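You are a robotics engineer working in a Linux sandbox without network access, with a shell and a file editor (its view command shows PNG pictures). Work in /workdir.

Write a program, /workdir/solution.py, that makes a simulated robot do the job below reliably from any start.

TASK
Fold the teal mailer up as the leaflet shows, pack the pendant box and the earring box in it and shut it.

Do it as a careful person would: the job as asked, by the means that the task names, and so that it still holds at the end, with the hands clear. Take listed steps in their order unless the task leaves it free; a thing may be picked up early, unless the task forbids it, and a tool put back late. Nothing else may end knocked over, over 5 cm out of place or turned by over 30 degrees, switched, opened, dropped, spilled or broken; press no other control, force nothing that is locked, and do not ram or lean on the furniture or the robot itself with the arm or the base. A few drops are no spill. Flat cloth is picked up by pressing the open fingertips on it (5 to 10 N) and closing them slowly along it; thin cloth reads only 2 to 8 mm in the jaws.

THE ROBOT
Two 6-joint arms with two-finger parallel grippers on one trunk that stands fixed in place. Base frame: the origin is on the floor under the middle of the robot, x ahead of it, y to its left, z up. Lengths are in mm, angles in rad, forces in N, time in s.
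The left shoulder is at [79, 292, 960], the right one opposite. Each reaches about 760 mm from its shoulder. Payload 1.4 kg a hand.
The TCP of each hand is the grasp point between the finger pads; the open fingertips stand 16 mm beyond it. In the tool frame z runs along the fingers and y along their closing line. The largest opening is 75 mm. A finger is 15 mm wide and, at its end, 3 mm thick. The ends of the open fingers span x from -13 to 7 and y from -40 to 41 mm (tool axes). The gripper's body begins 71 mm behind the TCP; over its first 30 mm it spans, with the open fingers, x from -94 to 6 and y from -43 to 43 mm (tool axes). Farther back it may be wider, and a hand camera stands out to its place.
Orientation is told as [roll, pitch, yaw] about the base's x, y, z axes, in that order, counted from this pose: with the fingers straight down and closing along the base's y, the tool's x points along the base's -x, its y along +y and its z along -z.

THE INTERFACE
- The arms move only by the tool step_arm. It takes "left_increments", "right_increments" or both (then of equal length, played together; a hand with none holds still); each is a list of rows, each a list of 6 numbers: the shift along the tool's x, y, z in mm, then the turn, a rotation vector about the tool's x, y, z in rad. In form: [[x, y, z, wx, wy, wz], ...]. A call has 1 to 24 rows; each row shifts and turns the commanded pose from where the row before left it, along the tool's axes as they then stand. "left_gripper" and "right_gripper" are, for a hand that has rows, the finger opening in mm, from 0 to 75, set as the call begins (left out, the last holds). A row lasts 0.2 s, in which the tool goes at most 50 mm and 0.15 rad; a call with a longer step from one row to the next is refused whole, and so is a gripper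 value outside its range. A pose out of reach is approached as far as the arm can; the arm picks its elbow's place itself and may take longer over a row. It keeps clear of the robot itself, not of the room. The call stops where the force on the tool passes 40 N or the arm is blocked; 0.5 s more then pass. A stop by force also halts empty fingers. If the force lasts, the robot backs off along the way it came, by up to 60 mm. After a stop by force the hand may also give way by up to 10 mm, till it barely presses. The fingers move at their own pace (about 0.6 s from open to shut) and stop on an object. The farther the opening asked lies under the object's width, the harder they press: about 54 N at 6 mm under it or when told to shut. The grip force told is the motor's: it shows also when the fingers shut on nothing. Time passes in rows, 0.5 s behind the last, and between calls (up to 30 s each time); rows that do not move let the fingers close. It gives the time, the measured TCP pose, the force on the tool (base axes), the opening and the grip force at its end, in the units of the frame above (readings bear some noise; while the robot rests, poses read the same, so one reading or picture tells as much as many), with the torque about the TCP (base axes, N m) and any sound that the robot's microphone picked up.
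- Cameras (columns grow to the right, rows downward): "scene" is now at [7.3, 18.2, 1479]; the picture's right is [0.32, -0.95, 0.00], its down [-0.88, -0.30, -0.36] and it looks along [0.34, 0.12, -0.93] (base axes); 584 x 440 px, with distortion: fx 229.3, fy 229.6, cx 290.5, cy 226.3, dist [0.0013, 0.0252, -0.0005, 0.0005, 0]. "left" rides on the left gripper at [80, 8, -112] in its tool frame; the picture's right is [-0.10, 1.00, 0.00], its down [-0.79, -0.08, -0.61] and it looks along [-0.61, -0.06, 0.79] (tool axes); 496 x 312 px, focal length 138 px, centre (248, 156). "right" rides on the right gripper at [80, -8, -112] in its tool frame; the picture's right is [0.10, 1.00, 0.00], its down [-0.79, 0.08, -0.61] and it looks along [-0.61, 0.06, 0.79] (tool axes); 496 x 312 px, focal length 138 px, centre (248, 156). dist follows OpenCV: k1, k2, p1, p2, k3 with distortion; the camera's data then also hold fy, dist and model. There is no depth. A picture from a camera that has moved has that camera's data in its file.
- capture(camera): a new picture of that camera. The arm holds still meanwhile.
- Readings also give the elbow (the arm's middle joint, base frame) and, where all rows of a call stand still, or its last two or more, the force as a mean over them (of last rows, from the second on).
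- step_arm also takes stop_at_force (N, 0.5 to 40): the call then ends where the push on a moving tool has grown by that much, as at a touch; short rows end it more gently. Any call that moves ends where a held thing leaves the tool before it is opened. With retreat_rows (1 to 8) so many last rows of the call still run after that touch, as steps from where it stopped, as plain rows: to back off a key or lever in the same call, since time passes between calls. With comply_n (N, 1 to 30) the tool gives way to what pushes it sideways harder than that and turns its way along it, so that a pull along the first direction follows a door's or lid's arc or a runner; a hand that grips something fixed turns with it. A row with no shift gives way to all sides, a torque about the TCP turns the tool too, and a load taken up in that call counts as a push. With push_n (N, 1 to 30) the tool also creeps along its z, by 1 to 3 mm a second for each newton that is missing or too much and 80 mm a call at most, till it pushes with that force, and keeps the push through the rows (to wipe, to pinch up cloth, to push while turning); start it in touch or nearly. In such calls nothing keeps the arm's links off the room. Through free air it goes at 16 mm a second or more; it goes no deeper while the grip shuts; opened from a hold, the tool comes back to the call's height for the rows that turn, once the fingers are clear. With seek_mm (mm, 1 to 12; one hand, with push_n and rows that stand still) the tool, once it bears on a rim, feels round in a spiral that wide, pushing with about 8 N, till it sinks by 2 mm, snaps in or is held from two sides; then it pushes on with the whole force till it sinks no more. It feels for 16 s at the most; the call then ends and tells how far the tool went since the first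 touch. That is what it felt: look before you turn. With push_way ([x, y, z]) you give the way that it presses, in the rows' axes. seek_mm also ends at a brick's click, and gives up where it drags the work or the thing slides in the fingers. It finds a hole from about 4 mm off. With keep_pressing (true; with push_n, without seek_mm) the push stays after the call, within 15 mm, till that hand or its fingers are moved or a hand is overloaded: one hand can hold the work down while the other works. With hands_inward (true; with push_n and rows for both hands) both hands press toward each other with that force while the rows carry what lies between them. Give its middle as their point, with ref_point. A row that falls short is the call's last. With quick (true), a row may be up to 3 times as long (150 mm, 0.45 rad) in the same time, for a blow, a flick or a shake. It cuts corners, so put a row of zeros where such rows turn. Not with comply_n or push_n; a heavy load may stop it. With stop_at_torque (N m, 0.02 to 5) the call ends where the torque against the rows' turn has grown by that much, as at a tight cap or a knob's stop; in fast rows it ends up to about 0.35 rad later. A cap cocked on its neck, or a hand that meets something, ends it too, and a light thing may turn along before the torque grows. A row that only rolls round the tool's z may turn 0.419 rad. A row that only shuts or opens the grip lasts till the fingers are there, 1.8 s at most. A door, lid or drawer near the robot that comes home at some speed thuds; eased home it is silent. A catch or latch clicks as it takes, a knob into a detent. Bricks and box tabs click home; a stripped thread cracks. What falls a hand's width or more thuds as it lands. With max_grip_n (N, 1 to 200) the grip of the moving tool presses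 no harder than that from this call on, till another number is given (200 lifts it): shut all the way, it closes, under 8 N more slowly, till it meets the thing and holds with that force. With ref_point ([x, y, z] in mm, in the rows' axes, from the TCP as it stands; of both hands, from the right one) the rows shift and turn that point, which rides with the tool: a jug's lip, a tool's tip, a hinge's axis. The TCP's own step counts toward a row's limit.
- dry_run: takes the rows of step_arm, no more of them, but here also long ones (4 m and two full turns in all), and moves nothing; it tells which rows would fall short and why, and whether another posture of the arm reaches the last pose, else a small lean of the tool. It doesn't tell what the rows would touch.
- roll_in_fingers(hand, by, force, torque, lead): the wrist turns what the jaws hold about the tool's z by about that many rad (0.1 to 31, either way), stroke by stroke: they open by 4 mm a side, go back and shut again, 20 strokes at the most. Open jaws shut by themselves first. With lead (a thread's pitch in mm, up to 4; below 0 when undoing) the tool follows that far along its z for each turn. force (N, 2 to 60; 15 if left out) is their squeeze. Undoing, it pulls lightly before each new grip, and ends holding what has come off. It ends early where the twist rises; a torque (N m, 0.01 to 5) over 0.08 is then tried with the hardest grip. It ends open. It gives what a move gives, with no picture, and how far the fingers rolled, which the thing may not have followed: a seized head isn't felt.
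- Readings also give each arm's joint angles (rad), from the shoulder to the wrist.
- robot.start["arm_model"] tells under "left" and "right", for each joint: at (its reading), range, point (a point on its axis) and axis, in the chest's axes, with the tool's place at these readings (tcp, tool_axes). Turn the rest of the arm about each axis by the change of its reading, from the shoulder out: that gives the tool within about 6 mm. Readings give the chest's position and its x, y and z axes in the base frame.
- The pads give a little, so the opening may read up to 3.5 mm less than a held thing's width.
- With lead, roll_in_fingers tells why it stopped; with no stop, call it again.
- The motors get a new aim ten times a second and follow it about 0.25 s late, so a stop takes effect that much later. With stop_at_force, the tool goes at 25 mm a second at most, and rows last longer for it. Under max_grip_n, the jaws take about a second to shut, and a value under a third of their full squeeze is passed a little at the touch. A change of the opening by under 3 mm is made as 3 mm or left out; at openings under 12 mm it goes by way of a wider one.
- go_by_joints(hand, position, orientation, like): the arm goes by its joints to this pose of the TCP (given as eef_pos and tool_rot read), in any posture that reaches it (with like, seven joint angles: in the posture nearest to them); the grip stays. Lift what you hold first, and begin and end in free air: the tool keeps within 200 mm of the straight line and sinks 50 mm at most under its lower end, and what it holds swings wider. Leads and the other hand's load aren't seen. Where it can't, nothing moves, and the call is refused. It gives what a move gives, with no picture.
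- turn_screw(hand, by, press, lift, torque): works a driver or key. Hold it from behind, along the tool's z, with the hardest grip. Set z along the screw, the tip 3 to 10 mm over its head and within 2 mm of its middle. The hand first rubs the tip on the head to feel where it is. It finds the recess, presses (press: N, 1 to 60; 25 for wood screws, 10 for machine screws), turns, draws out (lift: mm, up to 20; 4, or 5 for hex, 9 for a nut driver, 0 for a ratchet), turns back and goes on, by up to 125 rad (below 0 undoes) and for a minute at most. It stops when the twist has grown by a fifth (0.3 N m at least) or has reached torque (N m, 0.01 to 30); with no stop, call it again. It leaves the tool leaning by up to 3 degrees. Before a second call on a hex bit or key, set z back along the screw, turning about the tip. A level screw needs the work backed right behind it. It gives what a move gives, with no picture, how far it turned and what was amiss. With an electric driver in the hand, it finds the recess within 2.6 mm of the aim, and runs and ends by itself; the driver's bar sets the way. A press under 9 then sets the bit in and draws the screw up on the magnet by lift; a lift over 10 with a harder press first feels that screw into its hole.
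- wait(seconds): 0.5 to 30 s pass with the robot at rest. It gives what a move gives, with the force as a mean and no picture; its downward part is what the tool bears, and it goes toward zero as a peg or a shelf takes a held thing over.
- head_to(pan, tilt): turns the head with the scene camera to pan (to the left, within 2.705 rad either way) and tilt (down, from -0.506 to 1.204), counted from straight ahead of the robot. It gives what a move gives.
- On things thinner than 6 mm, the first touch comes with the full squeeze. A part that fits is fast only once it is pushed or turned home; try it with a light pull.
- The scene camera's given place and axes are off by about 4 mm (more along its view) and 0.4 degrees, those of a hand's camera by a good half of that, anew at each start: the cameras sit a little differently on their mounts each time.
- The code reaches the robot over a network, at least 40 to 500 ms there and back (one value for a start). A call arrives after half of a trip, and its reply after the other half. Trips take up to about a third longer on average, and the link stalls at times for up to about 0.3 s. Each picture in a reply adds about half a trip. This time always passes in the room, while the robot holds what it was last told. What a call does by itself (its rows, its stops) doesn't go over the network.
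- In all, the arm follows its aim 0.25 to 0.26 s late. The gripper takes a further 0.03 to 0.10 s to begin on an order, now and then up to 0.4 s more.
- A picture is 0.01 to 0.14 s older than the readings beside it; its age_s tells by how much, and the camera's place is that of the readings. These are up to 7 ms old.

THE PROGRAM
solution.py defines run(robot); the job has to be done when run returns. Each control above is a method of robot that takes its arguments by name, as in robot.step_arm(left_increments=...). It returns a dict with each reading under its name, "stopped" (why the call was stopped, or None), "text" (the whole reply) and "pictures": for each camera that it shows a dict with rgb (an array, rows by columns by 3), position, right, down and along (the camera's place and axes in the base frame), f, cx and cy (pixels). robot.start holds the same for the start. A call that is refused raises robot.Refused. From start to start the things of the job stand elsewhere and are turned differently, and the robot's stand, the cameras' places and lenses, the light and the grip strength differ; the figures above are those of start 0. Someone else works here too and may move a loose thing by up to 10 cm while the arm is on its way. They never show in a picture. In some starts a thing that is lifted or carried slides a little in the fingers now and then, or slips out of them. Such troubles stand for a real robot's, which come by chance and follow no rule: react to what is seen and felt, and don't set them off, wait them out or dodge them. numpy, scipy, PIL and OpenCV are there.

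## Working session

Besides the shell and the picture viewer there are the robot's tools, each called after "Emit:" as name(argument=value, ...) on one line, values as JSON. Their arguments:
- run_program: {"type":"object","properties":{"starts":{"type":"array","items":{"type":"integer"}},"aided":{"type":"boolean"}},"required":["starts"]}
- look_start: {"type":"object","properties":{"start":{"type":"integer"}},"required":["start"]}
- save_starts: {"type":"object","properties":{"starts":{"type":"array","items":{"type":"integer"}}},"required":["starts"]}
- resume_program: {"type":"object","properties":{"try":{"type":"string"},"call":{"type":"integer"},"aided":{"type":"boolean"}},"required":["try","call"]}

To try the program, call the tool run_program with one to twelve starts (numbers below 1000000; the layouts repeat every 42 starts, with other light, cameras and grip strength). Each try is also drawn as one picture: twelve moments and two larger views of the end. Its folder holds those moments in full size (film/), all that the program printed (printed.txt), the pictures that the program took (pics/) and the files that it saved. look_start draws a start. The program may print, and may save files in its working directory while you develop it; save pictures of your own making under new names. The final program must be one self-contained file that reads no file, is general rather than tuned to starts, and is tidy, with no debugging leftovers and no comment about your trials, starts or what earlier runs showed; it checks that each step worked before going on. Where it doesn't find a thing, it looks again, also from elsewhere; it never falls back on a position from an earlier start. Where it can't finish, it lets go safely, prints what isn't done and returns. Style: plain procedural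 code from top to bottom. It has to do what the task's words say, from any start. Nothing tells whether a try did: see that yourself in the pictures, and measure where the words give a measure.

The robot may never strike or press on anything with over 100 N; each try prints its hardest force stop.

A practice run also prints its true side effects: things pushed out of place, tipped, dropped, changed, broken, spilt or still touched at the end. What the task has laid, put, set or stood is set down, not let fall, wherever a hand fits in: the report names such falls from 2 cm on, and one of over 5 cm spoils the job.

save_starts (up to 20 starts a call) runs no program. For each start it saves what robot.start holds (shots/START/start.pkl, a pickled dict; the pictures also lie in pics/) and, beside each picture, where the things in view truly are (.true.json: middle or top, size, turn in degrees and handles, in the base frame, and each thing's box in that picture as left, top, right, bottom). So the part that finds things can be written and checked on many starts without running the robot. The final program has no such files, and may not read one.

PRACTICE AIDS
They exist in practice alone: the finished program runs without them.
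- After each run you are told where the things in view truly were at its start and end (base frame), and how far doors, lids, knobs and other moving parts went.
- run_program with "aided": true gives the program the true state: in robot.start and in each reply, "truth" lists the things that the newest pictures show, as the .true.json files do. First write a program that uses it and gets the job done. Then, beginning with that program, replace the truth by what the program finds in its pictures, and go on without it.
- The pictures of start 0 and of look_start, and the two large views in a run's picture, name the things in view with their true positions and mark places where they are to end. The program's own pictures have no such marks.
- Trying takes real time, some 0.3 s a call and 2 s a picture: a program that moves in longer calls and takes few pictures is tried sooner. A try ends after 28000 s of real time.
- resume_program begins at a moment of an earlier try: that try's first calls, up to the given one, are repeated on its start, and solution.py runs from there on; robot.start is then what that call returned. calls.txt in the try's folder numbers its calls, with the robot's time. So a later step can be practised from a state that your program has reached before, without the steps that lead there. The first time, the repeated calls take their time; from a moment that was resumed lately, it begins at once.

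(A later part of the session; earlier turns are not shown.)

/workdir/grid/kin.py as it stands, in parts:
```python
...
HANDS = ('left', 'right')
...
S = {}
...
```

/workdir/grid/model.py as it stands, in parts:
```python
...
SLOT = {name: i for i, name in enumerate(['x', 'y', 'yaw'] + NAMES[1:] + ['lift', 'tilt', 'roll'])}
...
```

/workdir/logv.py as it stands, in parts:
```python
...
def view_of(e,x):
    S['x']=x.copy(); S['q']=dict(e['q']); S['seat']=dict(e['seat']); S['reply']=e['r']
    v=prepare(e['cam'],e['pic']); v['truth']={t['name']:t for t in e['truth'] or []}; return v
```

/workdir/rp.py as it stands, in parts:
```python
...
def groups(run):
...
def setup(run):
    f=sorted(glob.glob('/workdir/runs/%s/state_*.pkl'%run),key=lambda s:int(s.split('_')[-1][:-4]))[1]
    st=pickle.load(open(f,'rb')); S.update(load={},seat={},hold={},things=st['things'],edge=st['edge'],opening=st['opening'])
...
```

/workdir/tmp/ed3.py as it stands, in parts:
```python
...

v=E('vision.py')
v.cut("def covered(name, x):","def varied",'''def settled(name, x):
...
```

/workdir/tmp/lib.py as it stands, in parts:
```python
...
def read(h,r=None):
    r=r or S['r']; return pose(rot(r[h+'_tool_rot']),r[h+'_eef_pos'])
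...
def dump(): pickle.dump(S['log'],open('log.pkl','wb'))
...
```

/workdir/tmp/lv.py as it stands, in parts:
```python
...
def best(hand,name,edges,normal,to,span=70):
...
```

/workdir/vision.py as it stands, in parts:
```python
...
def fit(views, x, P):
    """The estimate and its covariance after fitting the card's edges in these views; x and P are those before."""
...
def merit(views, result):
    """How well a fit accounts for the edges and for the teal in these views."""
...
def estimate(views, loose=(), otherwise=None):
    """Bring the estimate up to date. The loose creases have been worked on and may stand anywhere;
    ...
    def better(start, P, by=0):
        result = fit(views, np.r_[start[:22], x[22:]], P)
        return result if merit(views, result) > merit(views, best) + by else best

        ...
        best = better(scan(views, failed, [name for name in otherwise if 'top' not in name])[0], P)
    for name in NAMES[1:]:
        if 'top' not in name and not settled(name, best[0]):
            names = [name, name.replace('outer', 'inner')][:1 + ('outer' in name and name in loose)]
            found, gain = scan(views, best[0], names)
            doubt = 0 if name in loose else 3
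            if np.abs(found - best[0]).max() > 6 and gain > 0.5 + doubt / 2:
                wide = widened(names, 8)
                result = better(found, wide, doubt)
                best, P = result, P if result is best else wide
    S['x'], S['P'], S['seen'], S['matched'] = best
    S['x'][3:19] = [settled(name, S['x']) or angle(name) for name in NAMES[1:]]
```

```bash
cd /workdir; cp ops.py old/ops_083.py; cp main.py old/main_083.py; cp vision.py old/vision_083.py; cp motion.py old/motion_083.py; mkdir -p tmp/snap; cp *.py tmp/snap/; cp corners.pkl spheres.npy tmp/snap/; cd tmp/snap; python3 - <<'E'
s=open('vision.py').read()
s=s.replace("""                result = better(found, wide, doubt)
""","""                tried_ = fit(views, np.r_[found[:22], x[22:]], wide)
                S['cands'].append((name, name in loose, best[0][SLOT[name]], tried_[0][SLOT[name]], gain, merit(views, tried_) - merit(views, best), len(views)))
                result = tried_ if S['cands'][-1][5] > doubt else best
""")
open('vision.py','w').write(s)
open('cand.py','w').write('''
from rp import *
out=[]
for run in sys.argv[2:]:
    G=groups(run); setup(run)
    for k,(g,e,true,fresh_) in enumerate(G):
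        if k<3 or g[0]['r']['clock']>(1000 if '23' in run[-2:] else 1e9): continue
        S['latched']={s for s in HANDS if true.get(s+' wall top',{'now':0})['now']>75 and true[s+' outer wall']['now']>85}
        x=g[0]['x']; views=[view_of(p,x) for p in g]; S['P']=G[k-1][1]['P']; S['cands']=[]
        estimate(views,e['loose'],None)
        out+=[(run,g[0]['r']['clock'],*c,true.get(c[0],{'now':0})['now']) for c in S['cands']]
    pickle.dump(out,open(sys.argv[1],'wb'))
''')
E
export OMP_NUM_THREADS=1 OPENBLAS_NUM_THREADS=1; nohup python3 cand.py c1.pkl 083_start14 083_start81 083_start71 083_start53 083_start32 083_start47 083_start43 083_start69 083_start8 083_start17 083_start23 > c1.log 2>&1 &
sleep 20; cat c1.log; sed -n 40,114p /workdir/kin.py | grep -n -E "LOW|HIGH|SIDE" ; cat /workdir/fake.py | head -50
```

```text
30:SIDE = {'left': 1, 'right': -1}
31:LOW = np.array([-148, -88, 41, -88, -88, -118.0])  # a straighter elbow lets the hand lag behind its readings
32:HIGH = np.array([148, 118, 175, 88, 88, 118.0])
38:    T = shift(60, 300 * SIDE[hand], 960) @ turn(2, q[..., 0])
52:    wrist = (T @ inv(TOOL))[..., :3, 3] - [60, 300 * SIDE[hand], 960]
"ideal dummy robot: runs solution.py offline"
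import sys,runpy,os,json,time
import util
from kin import *
class Fake:
    class Refused(Exception): pass
    def __init__(s,n):
        s.start=util.start(n);s.start['truth']=list(util.truth(n).values())
        s.T={h:reading(s.start,h) for h in HANDS};s.n=0;s.t=0;s.w={h:75 for h in HANDS}
    def reply(s):
        r=dict(stopped=None,text='heard: click',clock=s.t)
        for h in HANDS:
            T=s.T[h]
            G=s.G['S']
            if np.any(G['goal'][h][1]) if 'goal' in G else False: T=forward(h,s.G['joints_for'](h,G['goal'][h][0]))
            elif 'aim' in G: T=forward(h,G['aim'][h])
            r[h+'_eef_pos']=T[:3,3]*1;r[h+'_tool_rot']=Rotation.from_matrix((T@DOWN)[:3,:3]).as_euler('xyz');r[h+'_force']=[0,0,0];r[h+'_width']=max(2.6,s.w[h],G['opening'][h] if G.get('load',{}).get(h) is not None else 0);r[h+'_grasp_force']=0;r[h+'_ft_torque']=[0,0,0]
        return r
    def step_arm(s,**k):
        s.n+=1;s.t+=.7
        for i in range(max(len(k.get(h+'_increments',[])) for h in HANDS)):
            s.t+=.2
            for h in HANDS:
                if h+'_increments' in k:
                    r=k[h+'_increments'][i];s.T[h]=s.T[h]@twist(r);s.w[h]=49 if k.get('max_grip_n')==30 else k.get(h+'_gripper',s.w[h])
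                    assert np.linalg.norm(r[:3])<50 and np.linalg.norm(r[3:])<.15,r
        return s.reply()
    def go_by_joints(s,**k): return s.reply()
    def wait(s,**k): return s.reply()
    def capture(s,camera): return dict(pictures=s.start['pictures'],truth=s.start['truth'])
f=Fake(int(sys.argv[1]));os.chdir('/workdir/tmp');os.environ['FAKE']=sys.argv[1]
f.G={};exec(compile(open('/workdir/solution.py').read(),'solution.py','exec'),f.G);t=time.time();f.G['run'](f);print('calls',f.n,'cpu',round(time.time()-t))
```

```bash
cd /workdir; wc -l kin.py model.py motion.py vision.py things.py ops.py pack.py main.py dev.py; cat tmp/snap/c1.log | tail -5; cat main.py
```

```text
   114 kin.py
   205 model.py
   241 motion.py
   337 vision.py
   101 things.py
   818 ops.py
   221 pack.py
   285 main.py
   134 dev.py
  2456 total
from pack import *


# ---------------------------------------------------------------- the job

# Where both hands get at the flat blank, at the tray and at its lid.
FLAT_PLACE, TRAY_PLACE, LID_PLACE = (395, 45, -69), (420, 45, -78), (435, 50, -79)


class Unfinished(Exception):
    """A part of the job that could not be done."""


def begin(robot):
    S.clear()
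    S.update(robot=robot, x=np.r_[380, 70, -45, np.zeros(SIZE - 3)], P=np.diag(DOUBT ** 2), edge=np.array([1.0, 0, 0]),
             things={}, load={}, carried={}, hold={}, lost=set(), seat={}, latched=set())
    note(robot.start)
    S['aim'], S['sent'] = dict(S['q']), dict(S['q'])
    S['trail'], S['bias'] = ({hand: np.zeros(6) for hand in HANDS} for _ in range(2))
    S['goal'] = {hand: (where(hand), np.zeros(6)) for hand in HANDS}
    S['opening'] = {hand: 75.0 for hand in HANDS}


def survey():
    """Find the flat blank and what stands round it, and learn where the hands and their cameras truly are."""
    views = []
    for yaw, y in ((-40, 280), (30, 280), (0, 200), (-70, 330)):
        for hand in HANDS:
            travel(hand, pose(stance(yaw * SIDE[hand]), [320, y * SIDE[hand], 1040]), 75)
        views += pictures()
        if len(views) > 3:
            S['x'] = locate(views, np.r_[380, 70, -45, np.zeros(SIZE - 3)], np.array([260, 300, 180]))
            S['x'] = fit(views, S['x'], S['P'] + np.diag(WANDER ** 2))[0]
            if find_room(views):
                break
    seen = {hand: [] for hand in HANDS}
    for k, spot in enumerate((60, 0, 90)):
        for hand in HANDS:
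            seen[hand].append(overlook(hand, apply(mailer(), [-SIDE[hand] * spot, 30 * SIDE[hand], 0]), 170 - 35 * k, seen[hand]))
        close = pictures()
        for view in close[:2] if k == 0 else ():
            part, S['x'][part], S['P'][np.ix_(part, part)] = seat_camera(view)
        estimate(close)
        report(())
    S['x'][PLAY] = 0
    find_room(views)
    S['surveyed'] = S['matched'].sum() > 0.5 * S['seen'].sum() and all(name in S['things'] for name in ITEMS)


def free_place(target):
    """The place nearest to target at which the mailer lies on the table, clear of other things."""
    def judge(figures):
        shapes = shape(dict(zip(('x', 'y', 'yaw'), figures.T)))
        pins = inland(apply(mailer(figures), [(125, 0, 0), (-125, 0, 0), (0, -30, 0)])).min(1)
        return np.minimum(card_room(shapes), 14) + np.minimum(pins - 40, 0) - 0.2 * np.linalg.norm((figures - target) * [1.3, 1, 5], axis=1)

    return search(np.subtract(target, (70, 90, 15)), np.add(target, (70, 90, 15)), judge, 300, 5, target)[0]


def bring_to(target):
    """Slide the mailer to a good place for the work to come. Tells whether it lay there already."""
    place = free_place(target)
    near = np.linalg.norm((S['x'][:3] - place) * [1, 0.6, 3]) < 25
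    if not near:
        slide(place)
    return near


def relocate(judge, target):
    """Slide the mailer to a place round target at which judge gives a clearly better mark. Tells whether there was one."""
    here, mark, best = S['x'][:3].copy(), judge() + 4, None
    for offset in ((0, 0, 0), (0, 0, 12), (-25, 0, 0), (25, 0, 0), (0, 35, 0), (0, -35, 0), (0, 0, -10), (-20, 20, 20)):
        if mark < 4:
            S['x'][:3] = place = free_place(np.add(target, offset))
            there = judge()
            if there > mark and np.linalg.norm((place - here) * [1, 1, 3]) > 15:
                mark, best = there, place
    S['x'][:3] = here
    if best is not None:
        slide(best)
    return best is not None


def work(hand, make_job, place=TRAY_PLACE):
    """Do a fold; where the hands cannot get at it, slide the mailer to a better place first."""
    if not fold(hand, make_job, 0):
        relocate(lambda: ease(hand, make_job()), place)
        if not fold(hand, make_job, 12):
            raise Trouble('the hands cannot get at the ' + make_job()['panel'])


def lift(name, place=FLAT_PLACE):
    def plan():
        return max((plan_lever(hand, name) for hand in HANDS), key=lambda plan: plan[0])

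    mark, hand, figures = plan()
    debug('plan lever', name, mark)
    if mark < 4 and relocate(lambda: plan()[0] - 4, place):
        mark, hand, figures = plan()
    if mark < -12:
        raise Trouble('no hand can get at the ' + name)
    lever(name, hand, figures)


def raise_front():
    if angle('front wall') < 17 and S.setdefault('levered', []).count('front wall') < 3 or angle('front wall') < 12:
        S['levered'].append('front wall')
        lift('front wall')
    else:
        work('right', front_job, FLAT_PLACE)


def raise_back():
    if angle('back wall') > 30:
        work('left', back_job, FLAT_PLACE)
    elif angle('left lid wing') < 12 and angle('back wall') < 12:
        lift('left lid wing')
    else:
        work('left', scoop_job, FLAT_PLACE)


def flatten(side):
    """A lid wing that stands forward would catch the side wall as it is rolled."""
    S['working'] = [side + ' lid wing']
    stage('flatten the %s lid wing' % side, lambda: angle(side + ' lid wing') < 7, lambda: work(side, lambda: flatten_job(side), FLAT_PLACE), 3, lambda: True)


def fold_ears(side, least):
    def fold_ear(name):
        wall = BLANK[name][0]
        work(side, lambda: upright_job(wall, side) if angle(wall) < 58 else ear_job(name))

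    for name in (side + ' back ear', side + ' front ear'):
        set_crease(name, least, lambda: fold_ear(name), 6, 66)


def ears_in(side):
    """Look from above whether both ears of this side stand clear of its wall."""
    ears = [side + ' back ear', side + ' front ear']
    overlook(side, apply(mailer(), [-105 * SIDE[side], 0, 30]), 125)
    look(*ears)
    return min(map(angle, ears)) >= 66


def roll_side(side):
    """Roll a side wall over the ears; first set right what has sprung back or been knocked."""
    flatten(side)
    if angle(side + ' outer wall') > 36:
        for wall in ('back wall', 'front wall'):
            if angle(wall) < 80 and not rolled(other(side)):
                work(side, lambda: upright_job(wall, side))
        work(side, lambda: bite_job(side))
    elif angle(side + ' outer wall') < 12 and raised(side + ' inner wall') < 9:
        lift(side + ' inner wall', TRAY_PLACE)
    elif ears_in(side):
        work(side, lambda: side_job(side))
    else:
        fold_ears(side, 70)


def fold_flaps(tuck, wings):
    set_crease('tuck flap', tuck, lambda: work('left', tuck_job, LID_PLACE), 4, 38)
    for side in HANDS:
        set_crease(side + ' lid wing', wings, lambda: work(side, lambda: wing_job(side), LID_PLACE), 5, 70)


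def shut_lid():
    if angle('lid') > 55 and angle('tuck flap') > 88:
        work('left', home_job)
    elif angle('lid') > 25:
        work('left', tuck_job, LID_PLACE)
    else:
        fold_flaps(42, 72)
        work('right', shut_job, LID_PLACE)


def back_off(hand):
    """Take a hand off whatever it touches, wherever it has stopped."""
    S['hold'].pop(hand, None)
    T, width = where(hand), S['reply'][hand + '_width']
    if hand not in S['load'] and S['reply'][hand + '_grasp_force'] > 4 and width > 1.5:
        move(hand, T, grip=min(width + 16, 75), max_grip_n=200, rest=1)
    if np.linalg.norm((T - home(hand))[:3, 3]) > 25:
        try:
            move(hand, shift(0, 0, 45) @ T if hand in S['load'] else shift(0, 0, 15) @ T @ shift(0, 0, -35), speed=12)
        except Trouble:
            S['lost'].add(hand)


def recover():
    """After a mishap, take the hands off and see anew how things stand."""
    lost = [name for name, (hand, _) in S['carried'].items() if abs(S['reply'][hand + '_width'] - 2 * ITEMS[name][1] - 1) > 7]
    for name in lost:
        release(name)
    for hand in sorted(HANDS, key=lambda hand: hand in S['hold']):
        back_off(hand)
    look()
    for hand in HANDS:
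        if hand not in S['load']:
            overlook(hand, apply(mailer(), [-60 * SIDE[hand], 30, 40]), 170)
    look(*S['working'])
    for name in lost:
        seek(name, S['things'][name][0][:2, 3], 150)


def stage(what, done, step, tries, enough=None):
    """Repeat a step till it has done its work."""
    for _ in range(tries):
        if done():
            return
        try:
            if S.pop('upset', False):
                recover()
            if not done():
                step()
        except (Trouble, S['robot'].Refused, np.linalg.LinAlgError) as trouble:
            print('While trying to %s: %s.' % (what, trouble))
            S['upset'] = True
    if not (enough or done)():
        raise Unfinished(what)


def set_crease(name, least, step, tries=4, enough=None):
    S['working'] = [name]
    stage('fold the ' + name, lambda: raised(name) >= least, step, tries, lambda: raised(name) >= (enough or least))


def fold_tray():
    S['working'] = []
    stage('slide the blank within reach', lambda: S.get('placed'), lambda: S.update(placed=bring_to(FLAT_PLACE)), 3, lambda: True)
    for name in ('right inner wall', 'left inner wall', 'left lid wing'):
        set_crease(name, 13, lambda: lift(name), 8, 10)
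    for least in (82, 66):
        set_crease('front wall', least, raise_front, 14, min(least, 76))
        set_crease('back wall', least, raise_back, 10, min(least, 76))
    flatten('left')
    stage('slide the tray within reach', lambda: S.get('turned'), lambda: S.update(turned=bring_to(TRAY_PLACE)), 3, lambda: True)
    for side in HANDS:
        fold_ears(side, 78)
    for side in HANDS:
        S['working'] = [side + ' outer wall']
        stage('roll the %s wall' % side, lambda: rolled(side), lambda: roll_side(side), 10)


def pack_boxes():
    def find_both():
        park('left')
        for name in ITEMS:
            seek(name, S['things'][name][0][:2, 3], 70)
        S['found'] = True

    S['working'] = []
    stage('find the boxes', lambda: S.get('found'), find_both, 3)
    stage('pack the boxes', lambda: not S['carried'] and all(map(in_tray, ITEMS)), pack_step, 20)
    for name in ITEMS:
        S['things'].pop(name, None)


def shut_mailer():
    fold_flaps(46, 80)
    S['working'] = ['lid', 'tuck flap']
    stage('shut the lid', lambda: angle('lid') > 85, shut_lid, 8)


def withdraw():
    for name in list(S['carried']):
        put(name)
    for hand in HANDS:
        park(hand)
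    S['withdrawn'] = True


def run(robot):
    begin(robot)
    try:
        S['working'] = []
        stage('find the mailer and the boxes', lambda: S.get('surveyed'), survey, 3)
        fold_tray()
        pack_boxes()
        shut_mailer()
        print('The mailer is folded, packed and shut.')
    except Unfinished as what:
        print('Not done: could not %s, nor go on to the steps after it.' % what)
    stage('take the hands clear', lambda: S.get('withdrawn'), withdraw, 4, lambda: True)
```

```bash
cd /workdir; sed -n 1,420p ops.py
```

```text
from things import *


# ---------------------------------------------------------------- holding and sliding the card

FINGERTIP = np.array([(x, y, 0) for x in (-6, 6) for y in (-2.6, 2.6)])
ELASTIC = 14.5  # degrees that a crease bends before it takes a set
SIDE_WALLS = family('left outer wall') + family('right outer wall') + [name for name in NAMES if 'ear' in name]
STRIP = {'left': ((-150, -30), (-106, 30)), 'right': ((106, -30), (150, 30))}
CLAMP, PROP = ((-90, -55), (90, -48)), ((-90, 52), (90, 70))
PIN, FORK_OPEN = 44, 32  # the openings of fingers that pin the card, and that slip over its edge
SET = 0.625  # the share of a further bend that stays


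def short(n): return ''.join(w[0] for w in n.split())


def look(*loose, by=HANDS, otherwise=None):
    estimate(pictures((*by, 'scene')), loose, otherwise)
    report(loose)


def look_again(hand):
    """With a hand about to touch the card: correct the estimate, and make sure that the card is still where it was."""
    before = S['x'][:3].copy()
    look(by=[hand])
    if np.linalg.norm((S['x'][:3] - before) * [1, 1, 2]) > 25:
        raise Trouble('the mailer has been moved')


def lead(R, direction):
    """How far the fingertips stand out from their middle in this direction."""
    return (FINGERTIP @ np.swapaxes(R[..., :3, :3], -1, -2) * np.asarray(direction)[..., None, :]).sum(-1).max(-1)


def set_after(bent):
    """Where a crease comes to rest after it was bent so far."""
    return SET * (bent - ELASTIC)


def pause(seconds):
    drive({hand: S['aim'][hand] for hand in HANDS}, rest=int(5 * seconds))


def home(hand):
    return pose(stance(-35 * SIDE[hand]), [300, 320 * SIDE[hand], 970])


def let_go(hand):
    """Take a holding hand off the card."""
    if S['hold'].pop(hand, None) is not None:
        clamped = S['opening'][hand] == 0
        move(hand, S['goal'][hand][0], speed=20, grip=24 if clamped else None, max_grip_n=200)
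        move(hand, shift(0, 0, 14) @ S['goal'][hand][0] @ shift(0, 0, -35 if clamped else -20), speed=25)


def park(hand):
    let_go(hand)
    if np.linalg.norm((S['goal'][hand][0] - home(hand))[:3, 3]) > 5:
        travel(hand, home(hand))


def approach(hand, path, opening):
    """Bring a hand to the start of a path; the other goes home if it is idle and stands in the way."""
    let_go(hand)
    if other(hand) not in S['hold'] and arm_gap(hand, joints_for(hand, path), S['q'][other(hand)]).min() < 30:
        park(other(hand))
    travel(hand, path[0], opening)


def overlook(hand, point, away=130, unlike=()):
    """Point the open hand at a place, in a stance unlike those given."""
    R = stances(2500, 50)
    paths = pose(R, point - away * R[:, :3, 2])[:, None]
    cost = sum((3 * np.exp(np.trace(T[:3, :3].T @ R[:, :3, :3], axis1=1, axis2=2) - 2) for T in unlike), 2 * R[:, 2, 2])
    approach(hand, paths[rate(hand, paths, 75, None, cost, S['q'][other(hand)], ()).argmax()], 75)
    return where(hand)


def lying():
    """The panels that lie flat on the table."""
    return [name for name, frame in zip(NAMES, panels(shape({'tilt': 0}))) if frame[2, 2] > 0.996 and frame[2, 3] < TABLE + 8]


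def rolled(side):
    return side in S['latched']


def perch(side):
    """The stretch of a rolled wall's top on which the mailer can be pinned."""
    return (-93 * SIDE[side], -22), (-93 * SIDE[side], 22)


def pin_paths(contacts, shapes):
    """The half open fingers come down to these poses in the mailer's frame and stay there through these shapes."""
    contact = mailer(shapes) @ contacts[:, None]
    return np.concatenate([shift(0, 0, 14) @ contact[:, :1] @ shift(0, 0, -15), contact], 1)


def plan_pin(hand, spots, shapes, beside=None, apart=None, loads=None):
    """The best way to pin the card within spots (low, high), clear of these shapes and of the other arm's joints meanwhile.
    loads are places and forces in the mailer's frame that are not to turn it."""
    shapes, flat, high = np.vstack([shape(), shapes]), lying(), spots in map(perch, HANDS)
    beside = None if beside is None else np.vstack([beside[:1], beside[:1], beside])

    def contacts(figures):
        yaw = 180 * np.round(figures[:, 0] / 180) if high else figures[:, 0]
        R = stance(yaw, yaw, figures[:, 1])
        return pose(R, np.c_[figures[:, 2:], 2 * CARD + (63 + 0 * yaw if high else lead(R, [0, 0, -1]))])

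    def judge(figures):
        paths, spot = pin_paths(contacts(figures), shapes), np.c_[figures[:, 2:], 0 * figures[:, 0]]
        tips = apply(contacts(figures), [[0, -PIN / 2, 0], [0, PIN / 2, 0]])
        inside = np.max([depth_in(name, apply(inv(FLAT[INDEX[name]]), tips)) for name in flat], 0).min(1)
        cost = 0.05 * np.abs(figures[:, 1]) + (0.5 * np.maximum(np.abs(figures[:, 1]) - 22, 0) if high else np.maximum(11 - inside, 0))
        cost += np.maximum(20 + PIN / 2 - inland(paths[..., :3, 3]).min(1), 0)
        if apart is None:
            cost += 0.03 * np.abs(figures[:, 2:] - np.mean(spots, 0)).sum(1)
        else:
            cost += 0.15 * np.maximum(200 - np.linalg.norm(figures[:, 2:] - apart, axis=1), 0)
        if loads is not None:
            cost += 0.03 * np.maximum(np.abs(np.cross(loads[0] - spot[:, None], loads[1])[..., 2]).max(1) - 240, 0)
        return rate(hand, paths, PIN, np.vstack([shape(), shapes]), cost, beside, SIDE_WALLS if high else flat)

    figures, mark = search([-220, -50, *spots[0]], [220, 50, *spots[1]], judge, 200 if high else 800, 3 if high else 6)
    return mark, contacts(figures[None])[0]


def bed(hand, contact, force):
    """Press both fingertips down at this pose. Gives the pose at the height and slant at which they truly bear."""
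    for asked in (min(force, 9), force, force):
        move(hand, contact, [0, 0, -asked], speed=6)
        felt = where(hand)
        slant = unit(np.cross(contact[:3, 1], [0, 0, 1])) * (felt[2, 1] - contact[2, 1])
        contact = pose(twist([0, 0, 0, *slant]) @ contact, [*contact[:2, 3], felt[2, 3] + 0.04 * asked])
    return contact


def pin(hand, place, force):
    """Pin the card with two fingertips at this pose in its frame."""
    approach(hand, pin_paths(place[None], shape()[None])[0], PIN)
    look_again(hand)
    contact = mailer() @ place
    settle(hand, shift(0, 0, 6) @ contact, tries=1)
    move(hand, contact, speed=6)
    felt = bed(hand, contact, force)
    move(hand, felt, [0, 0, -force], speed=6)
    debug('pin', hand, described(where(hand)), S['reply'][hand + '_force'], 'dz %.1f roll %.1f' % (felt[2, 3] - contact[2, 3], 57 * (felt[2, 1] - contact[2, 1])))
    if felt[2, 3] < contact[2, 3] - 10:
        raise Trouble('the %s hand missed the card' % hand)
    S['hold'][hand] = place
    S['x'][19:22] = 0


def plan_clamp(hand, shapes, beside=None):
    """The best way to take the front wall between the fingers, clear of these shapes and of the other arm's joints meanwhile."""
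    shapes = np.vstack([shape(), shape(), shapes])
    beside = None if beside is None else np.vstack([beside[:1], beside[:1], beside])

    def contacts(figures):
        way, slant, along = figures.T
        local = shift(63, along) @ turn(2, slant) @ shift(-30) @ turn(1, -90) @ turn(2, 90 * np.sign(way))
        return inv(mailer()) @ panel('front wall') @ local

    def judge(figures):
        paths = mailer(shapes) @ contacts(figures)[:, None]
        paths[:, 0] = paths[:, 0] @ shift(0, 0, -48)
        cost = 0.03 * np.abs(figures[:, 1]) + 0.3 * np.maximum(26 - np.abs(figures[:, 2]), 0) + 0.02 * (65 + SIDE[hand] * figures[:, 2])
        return rate(hand, paths, 24, shapes, cost, beside, ['front wall'])

    figures, mark = search([-1, -45, -65], [1, 45, 65], judge, 200, 4)
    return mark, contacts(figures[None])[0]


def clamp(hand, place):
    """Hold the finished tray by its front wall."""
    approach(hand, np.array([mailer() @ place @ shift(0, 0, -48), mailer() @ place]), 24)
    look_again(hand)
    contact = mailer() @ place
    settle(hand, contact @ shift(0, 0, -40))
    move(hand, contact, speed=10)
    move(hand, contact, grip=0, max_grip_n=40, rest=5)
    S['hold'][hand] = place
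    debug('clamp', hand, described(where(hand)), S['reply'][hand + '_force'], S['reply'][hand + '_width'], S['reply'][hand + '_grasp_force'])
    if not 0.8 < S['reply'][hand + '_width'] < 6:
        raise Trouble('the %s hand missed the front wall' % hand)


def plan_prop(hand, shapes, beside=None):
    """The best way to set the shut fingers behind the back wall, clear of these shapes and of the other arm's joints meanwhile."""
    job = dict(panel='back wall', bends={'tilt': np.zeros(2)})
    shapes = np.vstack([shape(), shapes])
    beside = None if beside is None else np.vstack([beside[:1], beside])

    def contacts(figures):
        return push_paths(job, np.c_[figures[:, :3], np.zeros((len(figures), 7)), figures[:, 3:]])

    def judge(figures):
        paths, flank = contacts(figures)
        cost = 0.6 * np.maximum(flank.max(1) - 2, 0) + 0.1 * np.abs(figures[:, 3]) + 0.1 * (102 - figures[:, 4])
        return rate(hand, paths[:, np.minimum(np.arange(len(shapes)), 1)], 0, shapes, cost, beside, ['back wall'])

    figures, mark = search([-180, -180, 0, -55, 75], [180, 180, 80, 55, 102], judge, 1500, 8)
    return mark, inv(mailer()) @ contacts(figures[None])[0][0, 1]


def prop(hand, place):
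    """Keep the tray from sliding backward."""
    approach(hand, np.array([mailer() @ shift(0, 14) @ place, mailer() @ place]), 0)
    look_again(hand)
    settle(hand, mailer() @ shift(0, 8) @ place)
    move(hand, mailer() @ shift(0, -2) @ place, speed=5)
    S['hold'][hand] = place
    debug('prop', hand, described(where(hand)))


HOLDS = {CLAMP: (plan_clamp, clamp), PROP: (plan_prop, prop)}


def still_holds(hand, places, shapes):
    """Whether this hand already holds the mailer in one of these places, clear of these shapes."""
    if hand not in S['hold']:
        return False
    spot, q = S['hold'][hand][:2, 3], joints_for(hand, mailer(shapes) @ S['hold'][hand])
    there = any((np.abs(np.clip(spot, *spots) - spot) < 8).all() for spots in places)
    return there and room(hand, q, S['opening'][hand], shapes, NAMES) > 2


def toward(target, count=5, start=None):
    x = np.linspace(S['x'][:3] if start is None else start, target, count, axis=-2)
    return shape({'x': x[..., 0], 'y': x[..., 1], 'yaw': x[..., 2]})


def way_to(target, count=150):
    """A place to pass on the way to target (x, y, yaw), such that the card keeps off other things, and the room that leaves."""
    start = S['x'][:3]
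    vias = start + RANDOM.uniform(0, 1, (count, 1)) * (target - start) + RANDOM.normal(0, [35, 35, 10], (count, 3))
    vias[0] = (start + target) / 2
    runs = np.concatenate([toward(vias), toward(target, start=vias)], 1)
    gone = np.cumsum(np.linalg.norm(np.diff(runs[..., :3], axis=1) * [1, 1, 3], axis=2), 1)
    rooms = card_room(runs)
    wanted = np.minimum(rooms[:, :1] + 0.25 * gone, rooms[:, -1:] + 0.25 * (gone[:, -1:] - gone))
    free = (rooms[:, 1:] - np.minimum(wanted, 35)).min(1)
    best = np.argmax(np.minimum(free, 0) - 0.05 * gone[:, -1])
    return vias[best], free[best]


def resting(hand):
    """The pose aimed at, moved sideways to where the hand has come to rest."""
    return pose(S['goal'][hand][0], [*where(hand)[:2, 3], S['goal'][hand][0][2, 3]])


def haul(target):
    """Draw the finished tray to another place (x, y, yaw) by its front wall."""
    mark, place, hand = max(((*plan_clamp(hand, toward(target)), hand) for hand in HANDS), key=lambda plan: plan[0])
    if mark < -12:
        raise Trouble('no hand can draw the tray')
    park(other(hand))
    clamp(hand, place)
    move(hand, mailer(toward(target)) @ place, speed=10)
    S['x'][:3] = target
    look('x', 'y', 'yaw')


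def slide(target, weight=9):
    """Slide the card to another place (x, y, yaw) under both hands."""
    if all(map(rolled, HANDS)):
        return haul(target)
    via, free = way_to(target)
    run = np.vstack([toward(via, 3), toward(target, 3, via)[1:]])
    spots = {hand: perch(hand) if rolled(hand) else ((-150, -105), (150, 205)) for hand in HANDS}
    first, right = plan_pin('right', spots['right'], run, apart=(-70, 40))
    second, left = plan_pin('left', spots['left'], run, joints_for('right', pin_paths(right[None], run)[0, 1:]), right[:2, 3])
    debug('slide', target, via, free, first, second)
    if min(first, second) < -12:
        raise Trouble('the hands cannot slide the mailer')
    let_go('left')
    pin('right', right, weight)
    pin('left', left, weight)
    for place in (via, target, target, target):
        paths = {}
        for hand in HANDS:
            track = mailer(toward(place)) @ inv(mailer()) @ resting(hand)
            pull = 0.4 * weight * unit(np.gradient(track[:, :3, 3], axis=0)) - [0, 0, weight]
            paths[hand] = aim_along(hand, track, pull)
        drive(paths, speed=14)
        S['x'][:3] = place
        look('x', 'y', 'yaw')
        if np.linalg.norm((S['x'][:3] - target) * [1, 1, 3]) < 15:
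            break
    for hand in HANDS:
        move(hand, resting(hand), [0, 0, -weight], speed=8)
    for hand in HANDS:
        let_go(hand)


# ---------------------------------------------------------------- lifting a flat flap

# For each flap that is lifted by a lever: how far out its edge lies, and the stretches of that edge where it may be gripped.
EDGES = {'front wall': (62.5, [(-74, -26), (26, 74)]), 'left lid wing': (54, [(-11, -4)]),
         'left inner wall': (67.7, [(-36, -27), (27, 36)]), 'right inner wall': (67.7, [(-36, -27), (27, 36)])}


def raised(name):
    """The angle of a flap; a wall top and its inner wall count as one."""
    return angle(name) + (angle(name.replace('inner wall', 'wall top')) if 'inner' in name else 0)


def lever_paths(name, figures):
    """The open hand comes down astride a flap and rolls over its inner fingertip. Gives the paths and the flap's angles."""
    length, stretches = EDGES[name]
    hinged = name.replace('inner wall', 'wall top')
    F, first, span = panel(hinged, shape({hinged: 0, 'tilt': 0})), max(raised(name), 0), min(length + 13, 74)
    along, way, pitch, late, to = figures.T
    along, way = np.interp(along, np.sort(np.r_[0:len(stretches), 1:len(stretches) + 1]), np.ravel(stretches)), np.sign(way)
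    bent = np.radians(np.linspace(first, to, 7, axis=1))
    x, z = length * np.cos(bent) + CARD * np.sin(bent) + span - length, length * np.sin(bent) - CARD * np.cos(bent) - CARD
    deep = z[:, :1] + 2 * CARD
    width = np.sqrt(x * x + z * z - deep * deep)
    roll = np.degrees(np.arctan2(z, x) - np.arctan2(deep, width))
    pitch = pitch[:, None] + (late - pitch)[:, None] * np.linspace(0, 1, 7) ** 2
    inner = F @ shift(length - span, along[:, None], CARD + 6 * np.abs(np.sin(np.radians(pitch))))
    arc = inner @ turn(1, -roll) @ shift(width / 2) @ turn(0, pitch) @ stance(90 * way)[:, None]
    outer = shift(0, -way * span / 2, 0)
    touch = arc[:, 0] @ outer @ turn(0, -4 * way) @ inv(outer)
    landing = shift(*(7 * F[:3, 0])) @ touch
    return np.concatenate([np.stack([shift(0, 0, 25) @ landing, landing, touch], 1), arc], 1), outer[:, :3, 3], np.degrees(bent)


def plan_lever(hand, name):
    first = max(raised(name), 0)
    most = 50 if first < 6 else 60

    def judge(figures):
        paths, outer, bent = lever_paths(name, figures)
        along, way, pitch, late, to = figures.T
        cost = 0.3 * np.abs(pitch) + 0.1 * np.abs(late) + 0.3 * (most - to) + np.abs(along % 1 - 0.5)
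        cost += np.maximum(14 - inland((paths[:, 1] @ shift(*outer.T))[:, :3, 3]), 0)
        shapes = shape({name: bent[np.argmax(to), [0, 0, 0, *range(7)]] - first + angle(name), 'tilt': 0})
        return rate(hand, paths, 2 * abs(outer[0, 1]) + 1, shapes, cost)

    figures, mark = search((0, -1, -6, -30, min(first + 30, 50)), (len(EDGES[name][1]), 1, 6, 30, most), judge, 300, 5)
    return mark, hand, figures


def lever(name, hand, figures, weight=22):
    """Lift a flat flap with one hand: one fingertip pins the card down inside the crease,
    the other grips the flap's edge, and the hand rolls over the first."""
    path, outer, bent = (part[0] for part in lever_paths(name, figures[None]))
    span, down = 2 * abs(outer[1]), np.array([0, 0, -weight])
    approach(hand, path, span + 1)
    look_again(hand)
    path, outer, bent = (part[0] for part in lever_paths(name, figures[None]))
    above, landing, touch, arc = *path[:3], path[3:]
    inward = unit((touch - landing)[:3, 3])
    settle(hand, shift(0, 0, 7) @ landing)
    move(hand, shift(0, 0, -5) @ landing, speed=4)
    level = shift(0, 0, apply(where(hand) - landing, outer)[2] + 0.6)
    move(hand, [level @ landing, shift(*(3 * inward)) @ level @ touch], speed=4)
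    off = (where(hand) - level @ touch)[:3, 3]
    felt = bed(hand, shift(*off[:2]) @ level @ arc[0], weight)
    slant = 57 * (felt[2, 1] - arc[0][2, 1]) * np.sign(outer[1])
    risen = apply(felt - level @ landing, outer)[2]
    arc = felt @ inv(arc[0]) @ arc
    for grip in EDGES[name][0] - 7 * ('inner' in name) + np.array([3.5, 0.4, -2.7]):
        move(hand, arc[0], bearing(arc[0], -0.7 * outer, down), grip=grip, max_grip_n=20, speed=3)
        if S['reply'][hand + '_grasp_force'] > 7:
            break
    widths = [S['reply'][hand + '_width'], S['reply'][hand + '_grasp_force']]
    loads = np.array([bearing(T, -outer, share * down + inward) for T, share in zip(arc, (1, 1, 1, 1, 0.9, 0.75, 0.6))])
    for part in (slice(1, 4), slice(4, 7)):
        move(hand, arc[part], loads[part], speed=6)
        widths += [S['reply'][hand + '_width'], S['reply'][hand + '_grasp_force']]
    debug('lever', hand, short(name), 'to%d level %.1f slant %.1f risen %.1f' % (bent[-1], level[2, 3], slant, risen), off @ mailer()[:3, :3], np.array(widths))
    move(hand, shift(0, 0, 5) @ arc[-1], grip=span + 1, max_grip_n=200, speed=12)
    move(hand, shift(0, 0, 20) @ arc[-1] @ shift(0, 0, -25), speed=20)
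    rest = max(set_after(bent[-1] - 4), bent[0])
    S['x'][SLOT[name]] += rest - bent[0]
    look(name, by=[hand])


# ---------------------------------------------------------------- bending creases by pushing
# A job tells the panel to push, the spots on the flat blank where to push it and where to pin the mailer meanwhile,
# the run of the creases' angles (the first is the one to be set) and the force that they take.

def spun(R, vectors):
    """Stances turned about the room's axes by rotation vectors in degrees."""
    turns = Rotation.from_rotvec(np.radians(vectors).reshape(-1, 3)).as_matrix().reshape(vectors.shape[:-1] + (3, 3))
    return pose(turns @ R[..., :3, :3], np.zeros(3))


def push_paths(job, figures):
    """Paths that lead the shut fingers against a panel's outer face through the job's shapes, from a place clear of it.
    Also gives how much nearer than their tips the fingers come to the panel farther back."""
    name, f = job['panel'], figures[:, None]
    frames = panel(name, shape(job['bends']))
    t = np.linspace(0, 1, len(frames))[:, None]
    spin = np.degrees(Rotation.from_matrix(frames[1:, :3, :3] @ np.swapaxes(frames[:-1, :3, :3], 1, 2)).as_rotvec())
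    spin = np.cumsum(np.vstack([np.zeros(3), spin]), 0)
    R = spun(stance(f[..., 0], f[..., 1], f[..., 2]), f[..., 3:4] * spin + f[..., 4:7] * t + f[..., 7:10] * 4 * t * (1 - t))
    spots = f[..., 10:12] + np.minimum(job.get('soon', 1) * t, 1) * job.get('inward', (0, 0))
    spots = apply(inv(FLAT[INDEX[name]]), np.concatenate([spots, 0 * spots[..., :1]], -1))
    local = inv(frames) @ pose(R, (frames @ shift(spots[..., 0], spots[..., 1]))[..., :3, 3])
    balls = hand_balls(0)[:42]
    centres = apply(local, balls[:, :3])
    outside = np.maximum(-depth_in(name, centres), 0) * (np.arange(len(balls)) >= 6) * (not job.get('wide'))
    depth = np.where(outside < balls[:, 3], centres[..., 2] + CARD + np.sqrt(np.maximum(balls[:, 3] ** 2 - outside ** 2, 0)), 0)
    paths = frames @ shift(0, 0, -depth.max(-1)) @ local
    entry = mailer()[:3, :3] @ job['entry'] if 'entry' in job else -12 * frames[0, :3, 2]
    paths = np.concatenate([shift(*entry) @ paths[:, :1], paths], 1)
    sunk = np.maximum(TABLE + 1 - 3 * paths[..., 2, 2] + lead(paths, [0, 0, -1]) - paths[..., 2, 3], 0)
    paths[..., 2, 3] += sunk
    return paths, np.maximum((depth - 0.1 * balls[:, 2]).max(-1) - depth[..., :6].max(-1), sunk[:, 1:])


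def push_forces(job):
    """The forces along a push: against the panel, and along it toward its crease."""
    frames = panel(job['panel'], shape(job['bends']))
    step = np.arange(len(frames))[:, None]
    normal, inward = (np.reshape(job.get(key, 0), (-1, 1)) for key in ('force', 'snug'))
```

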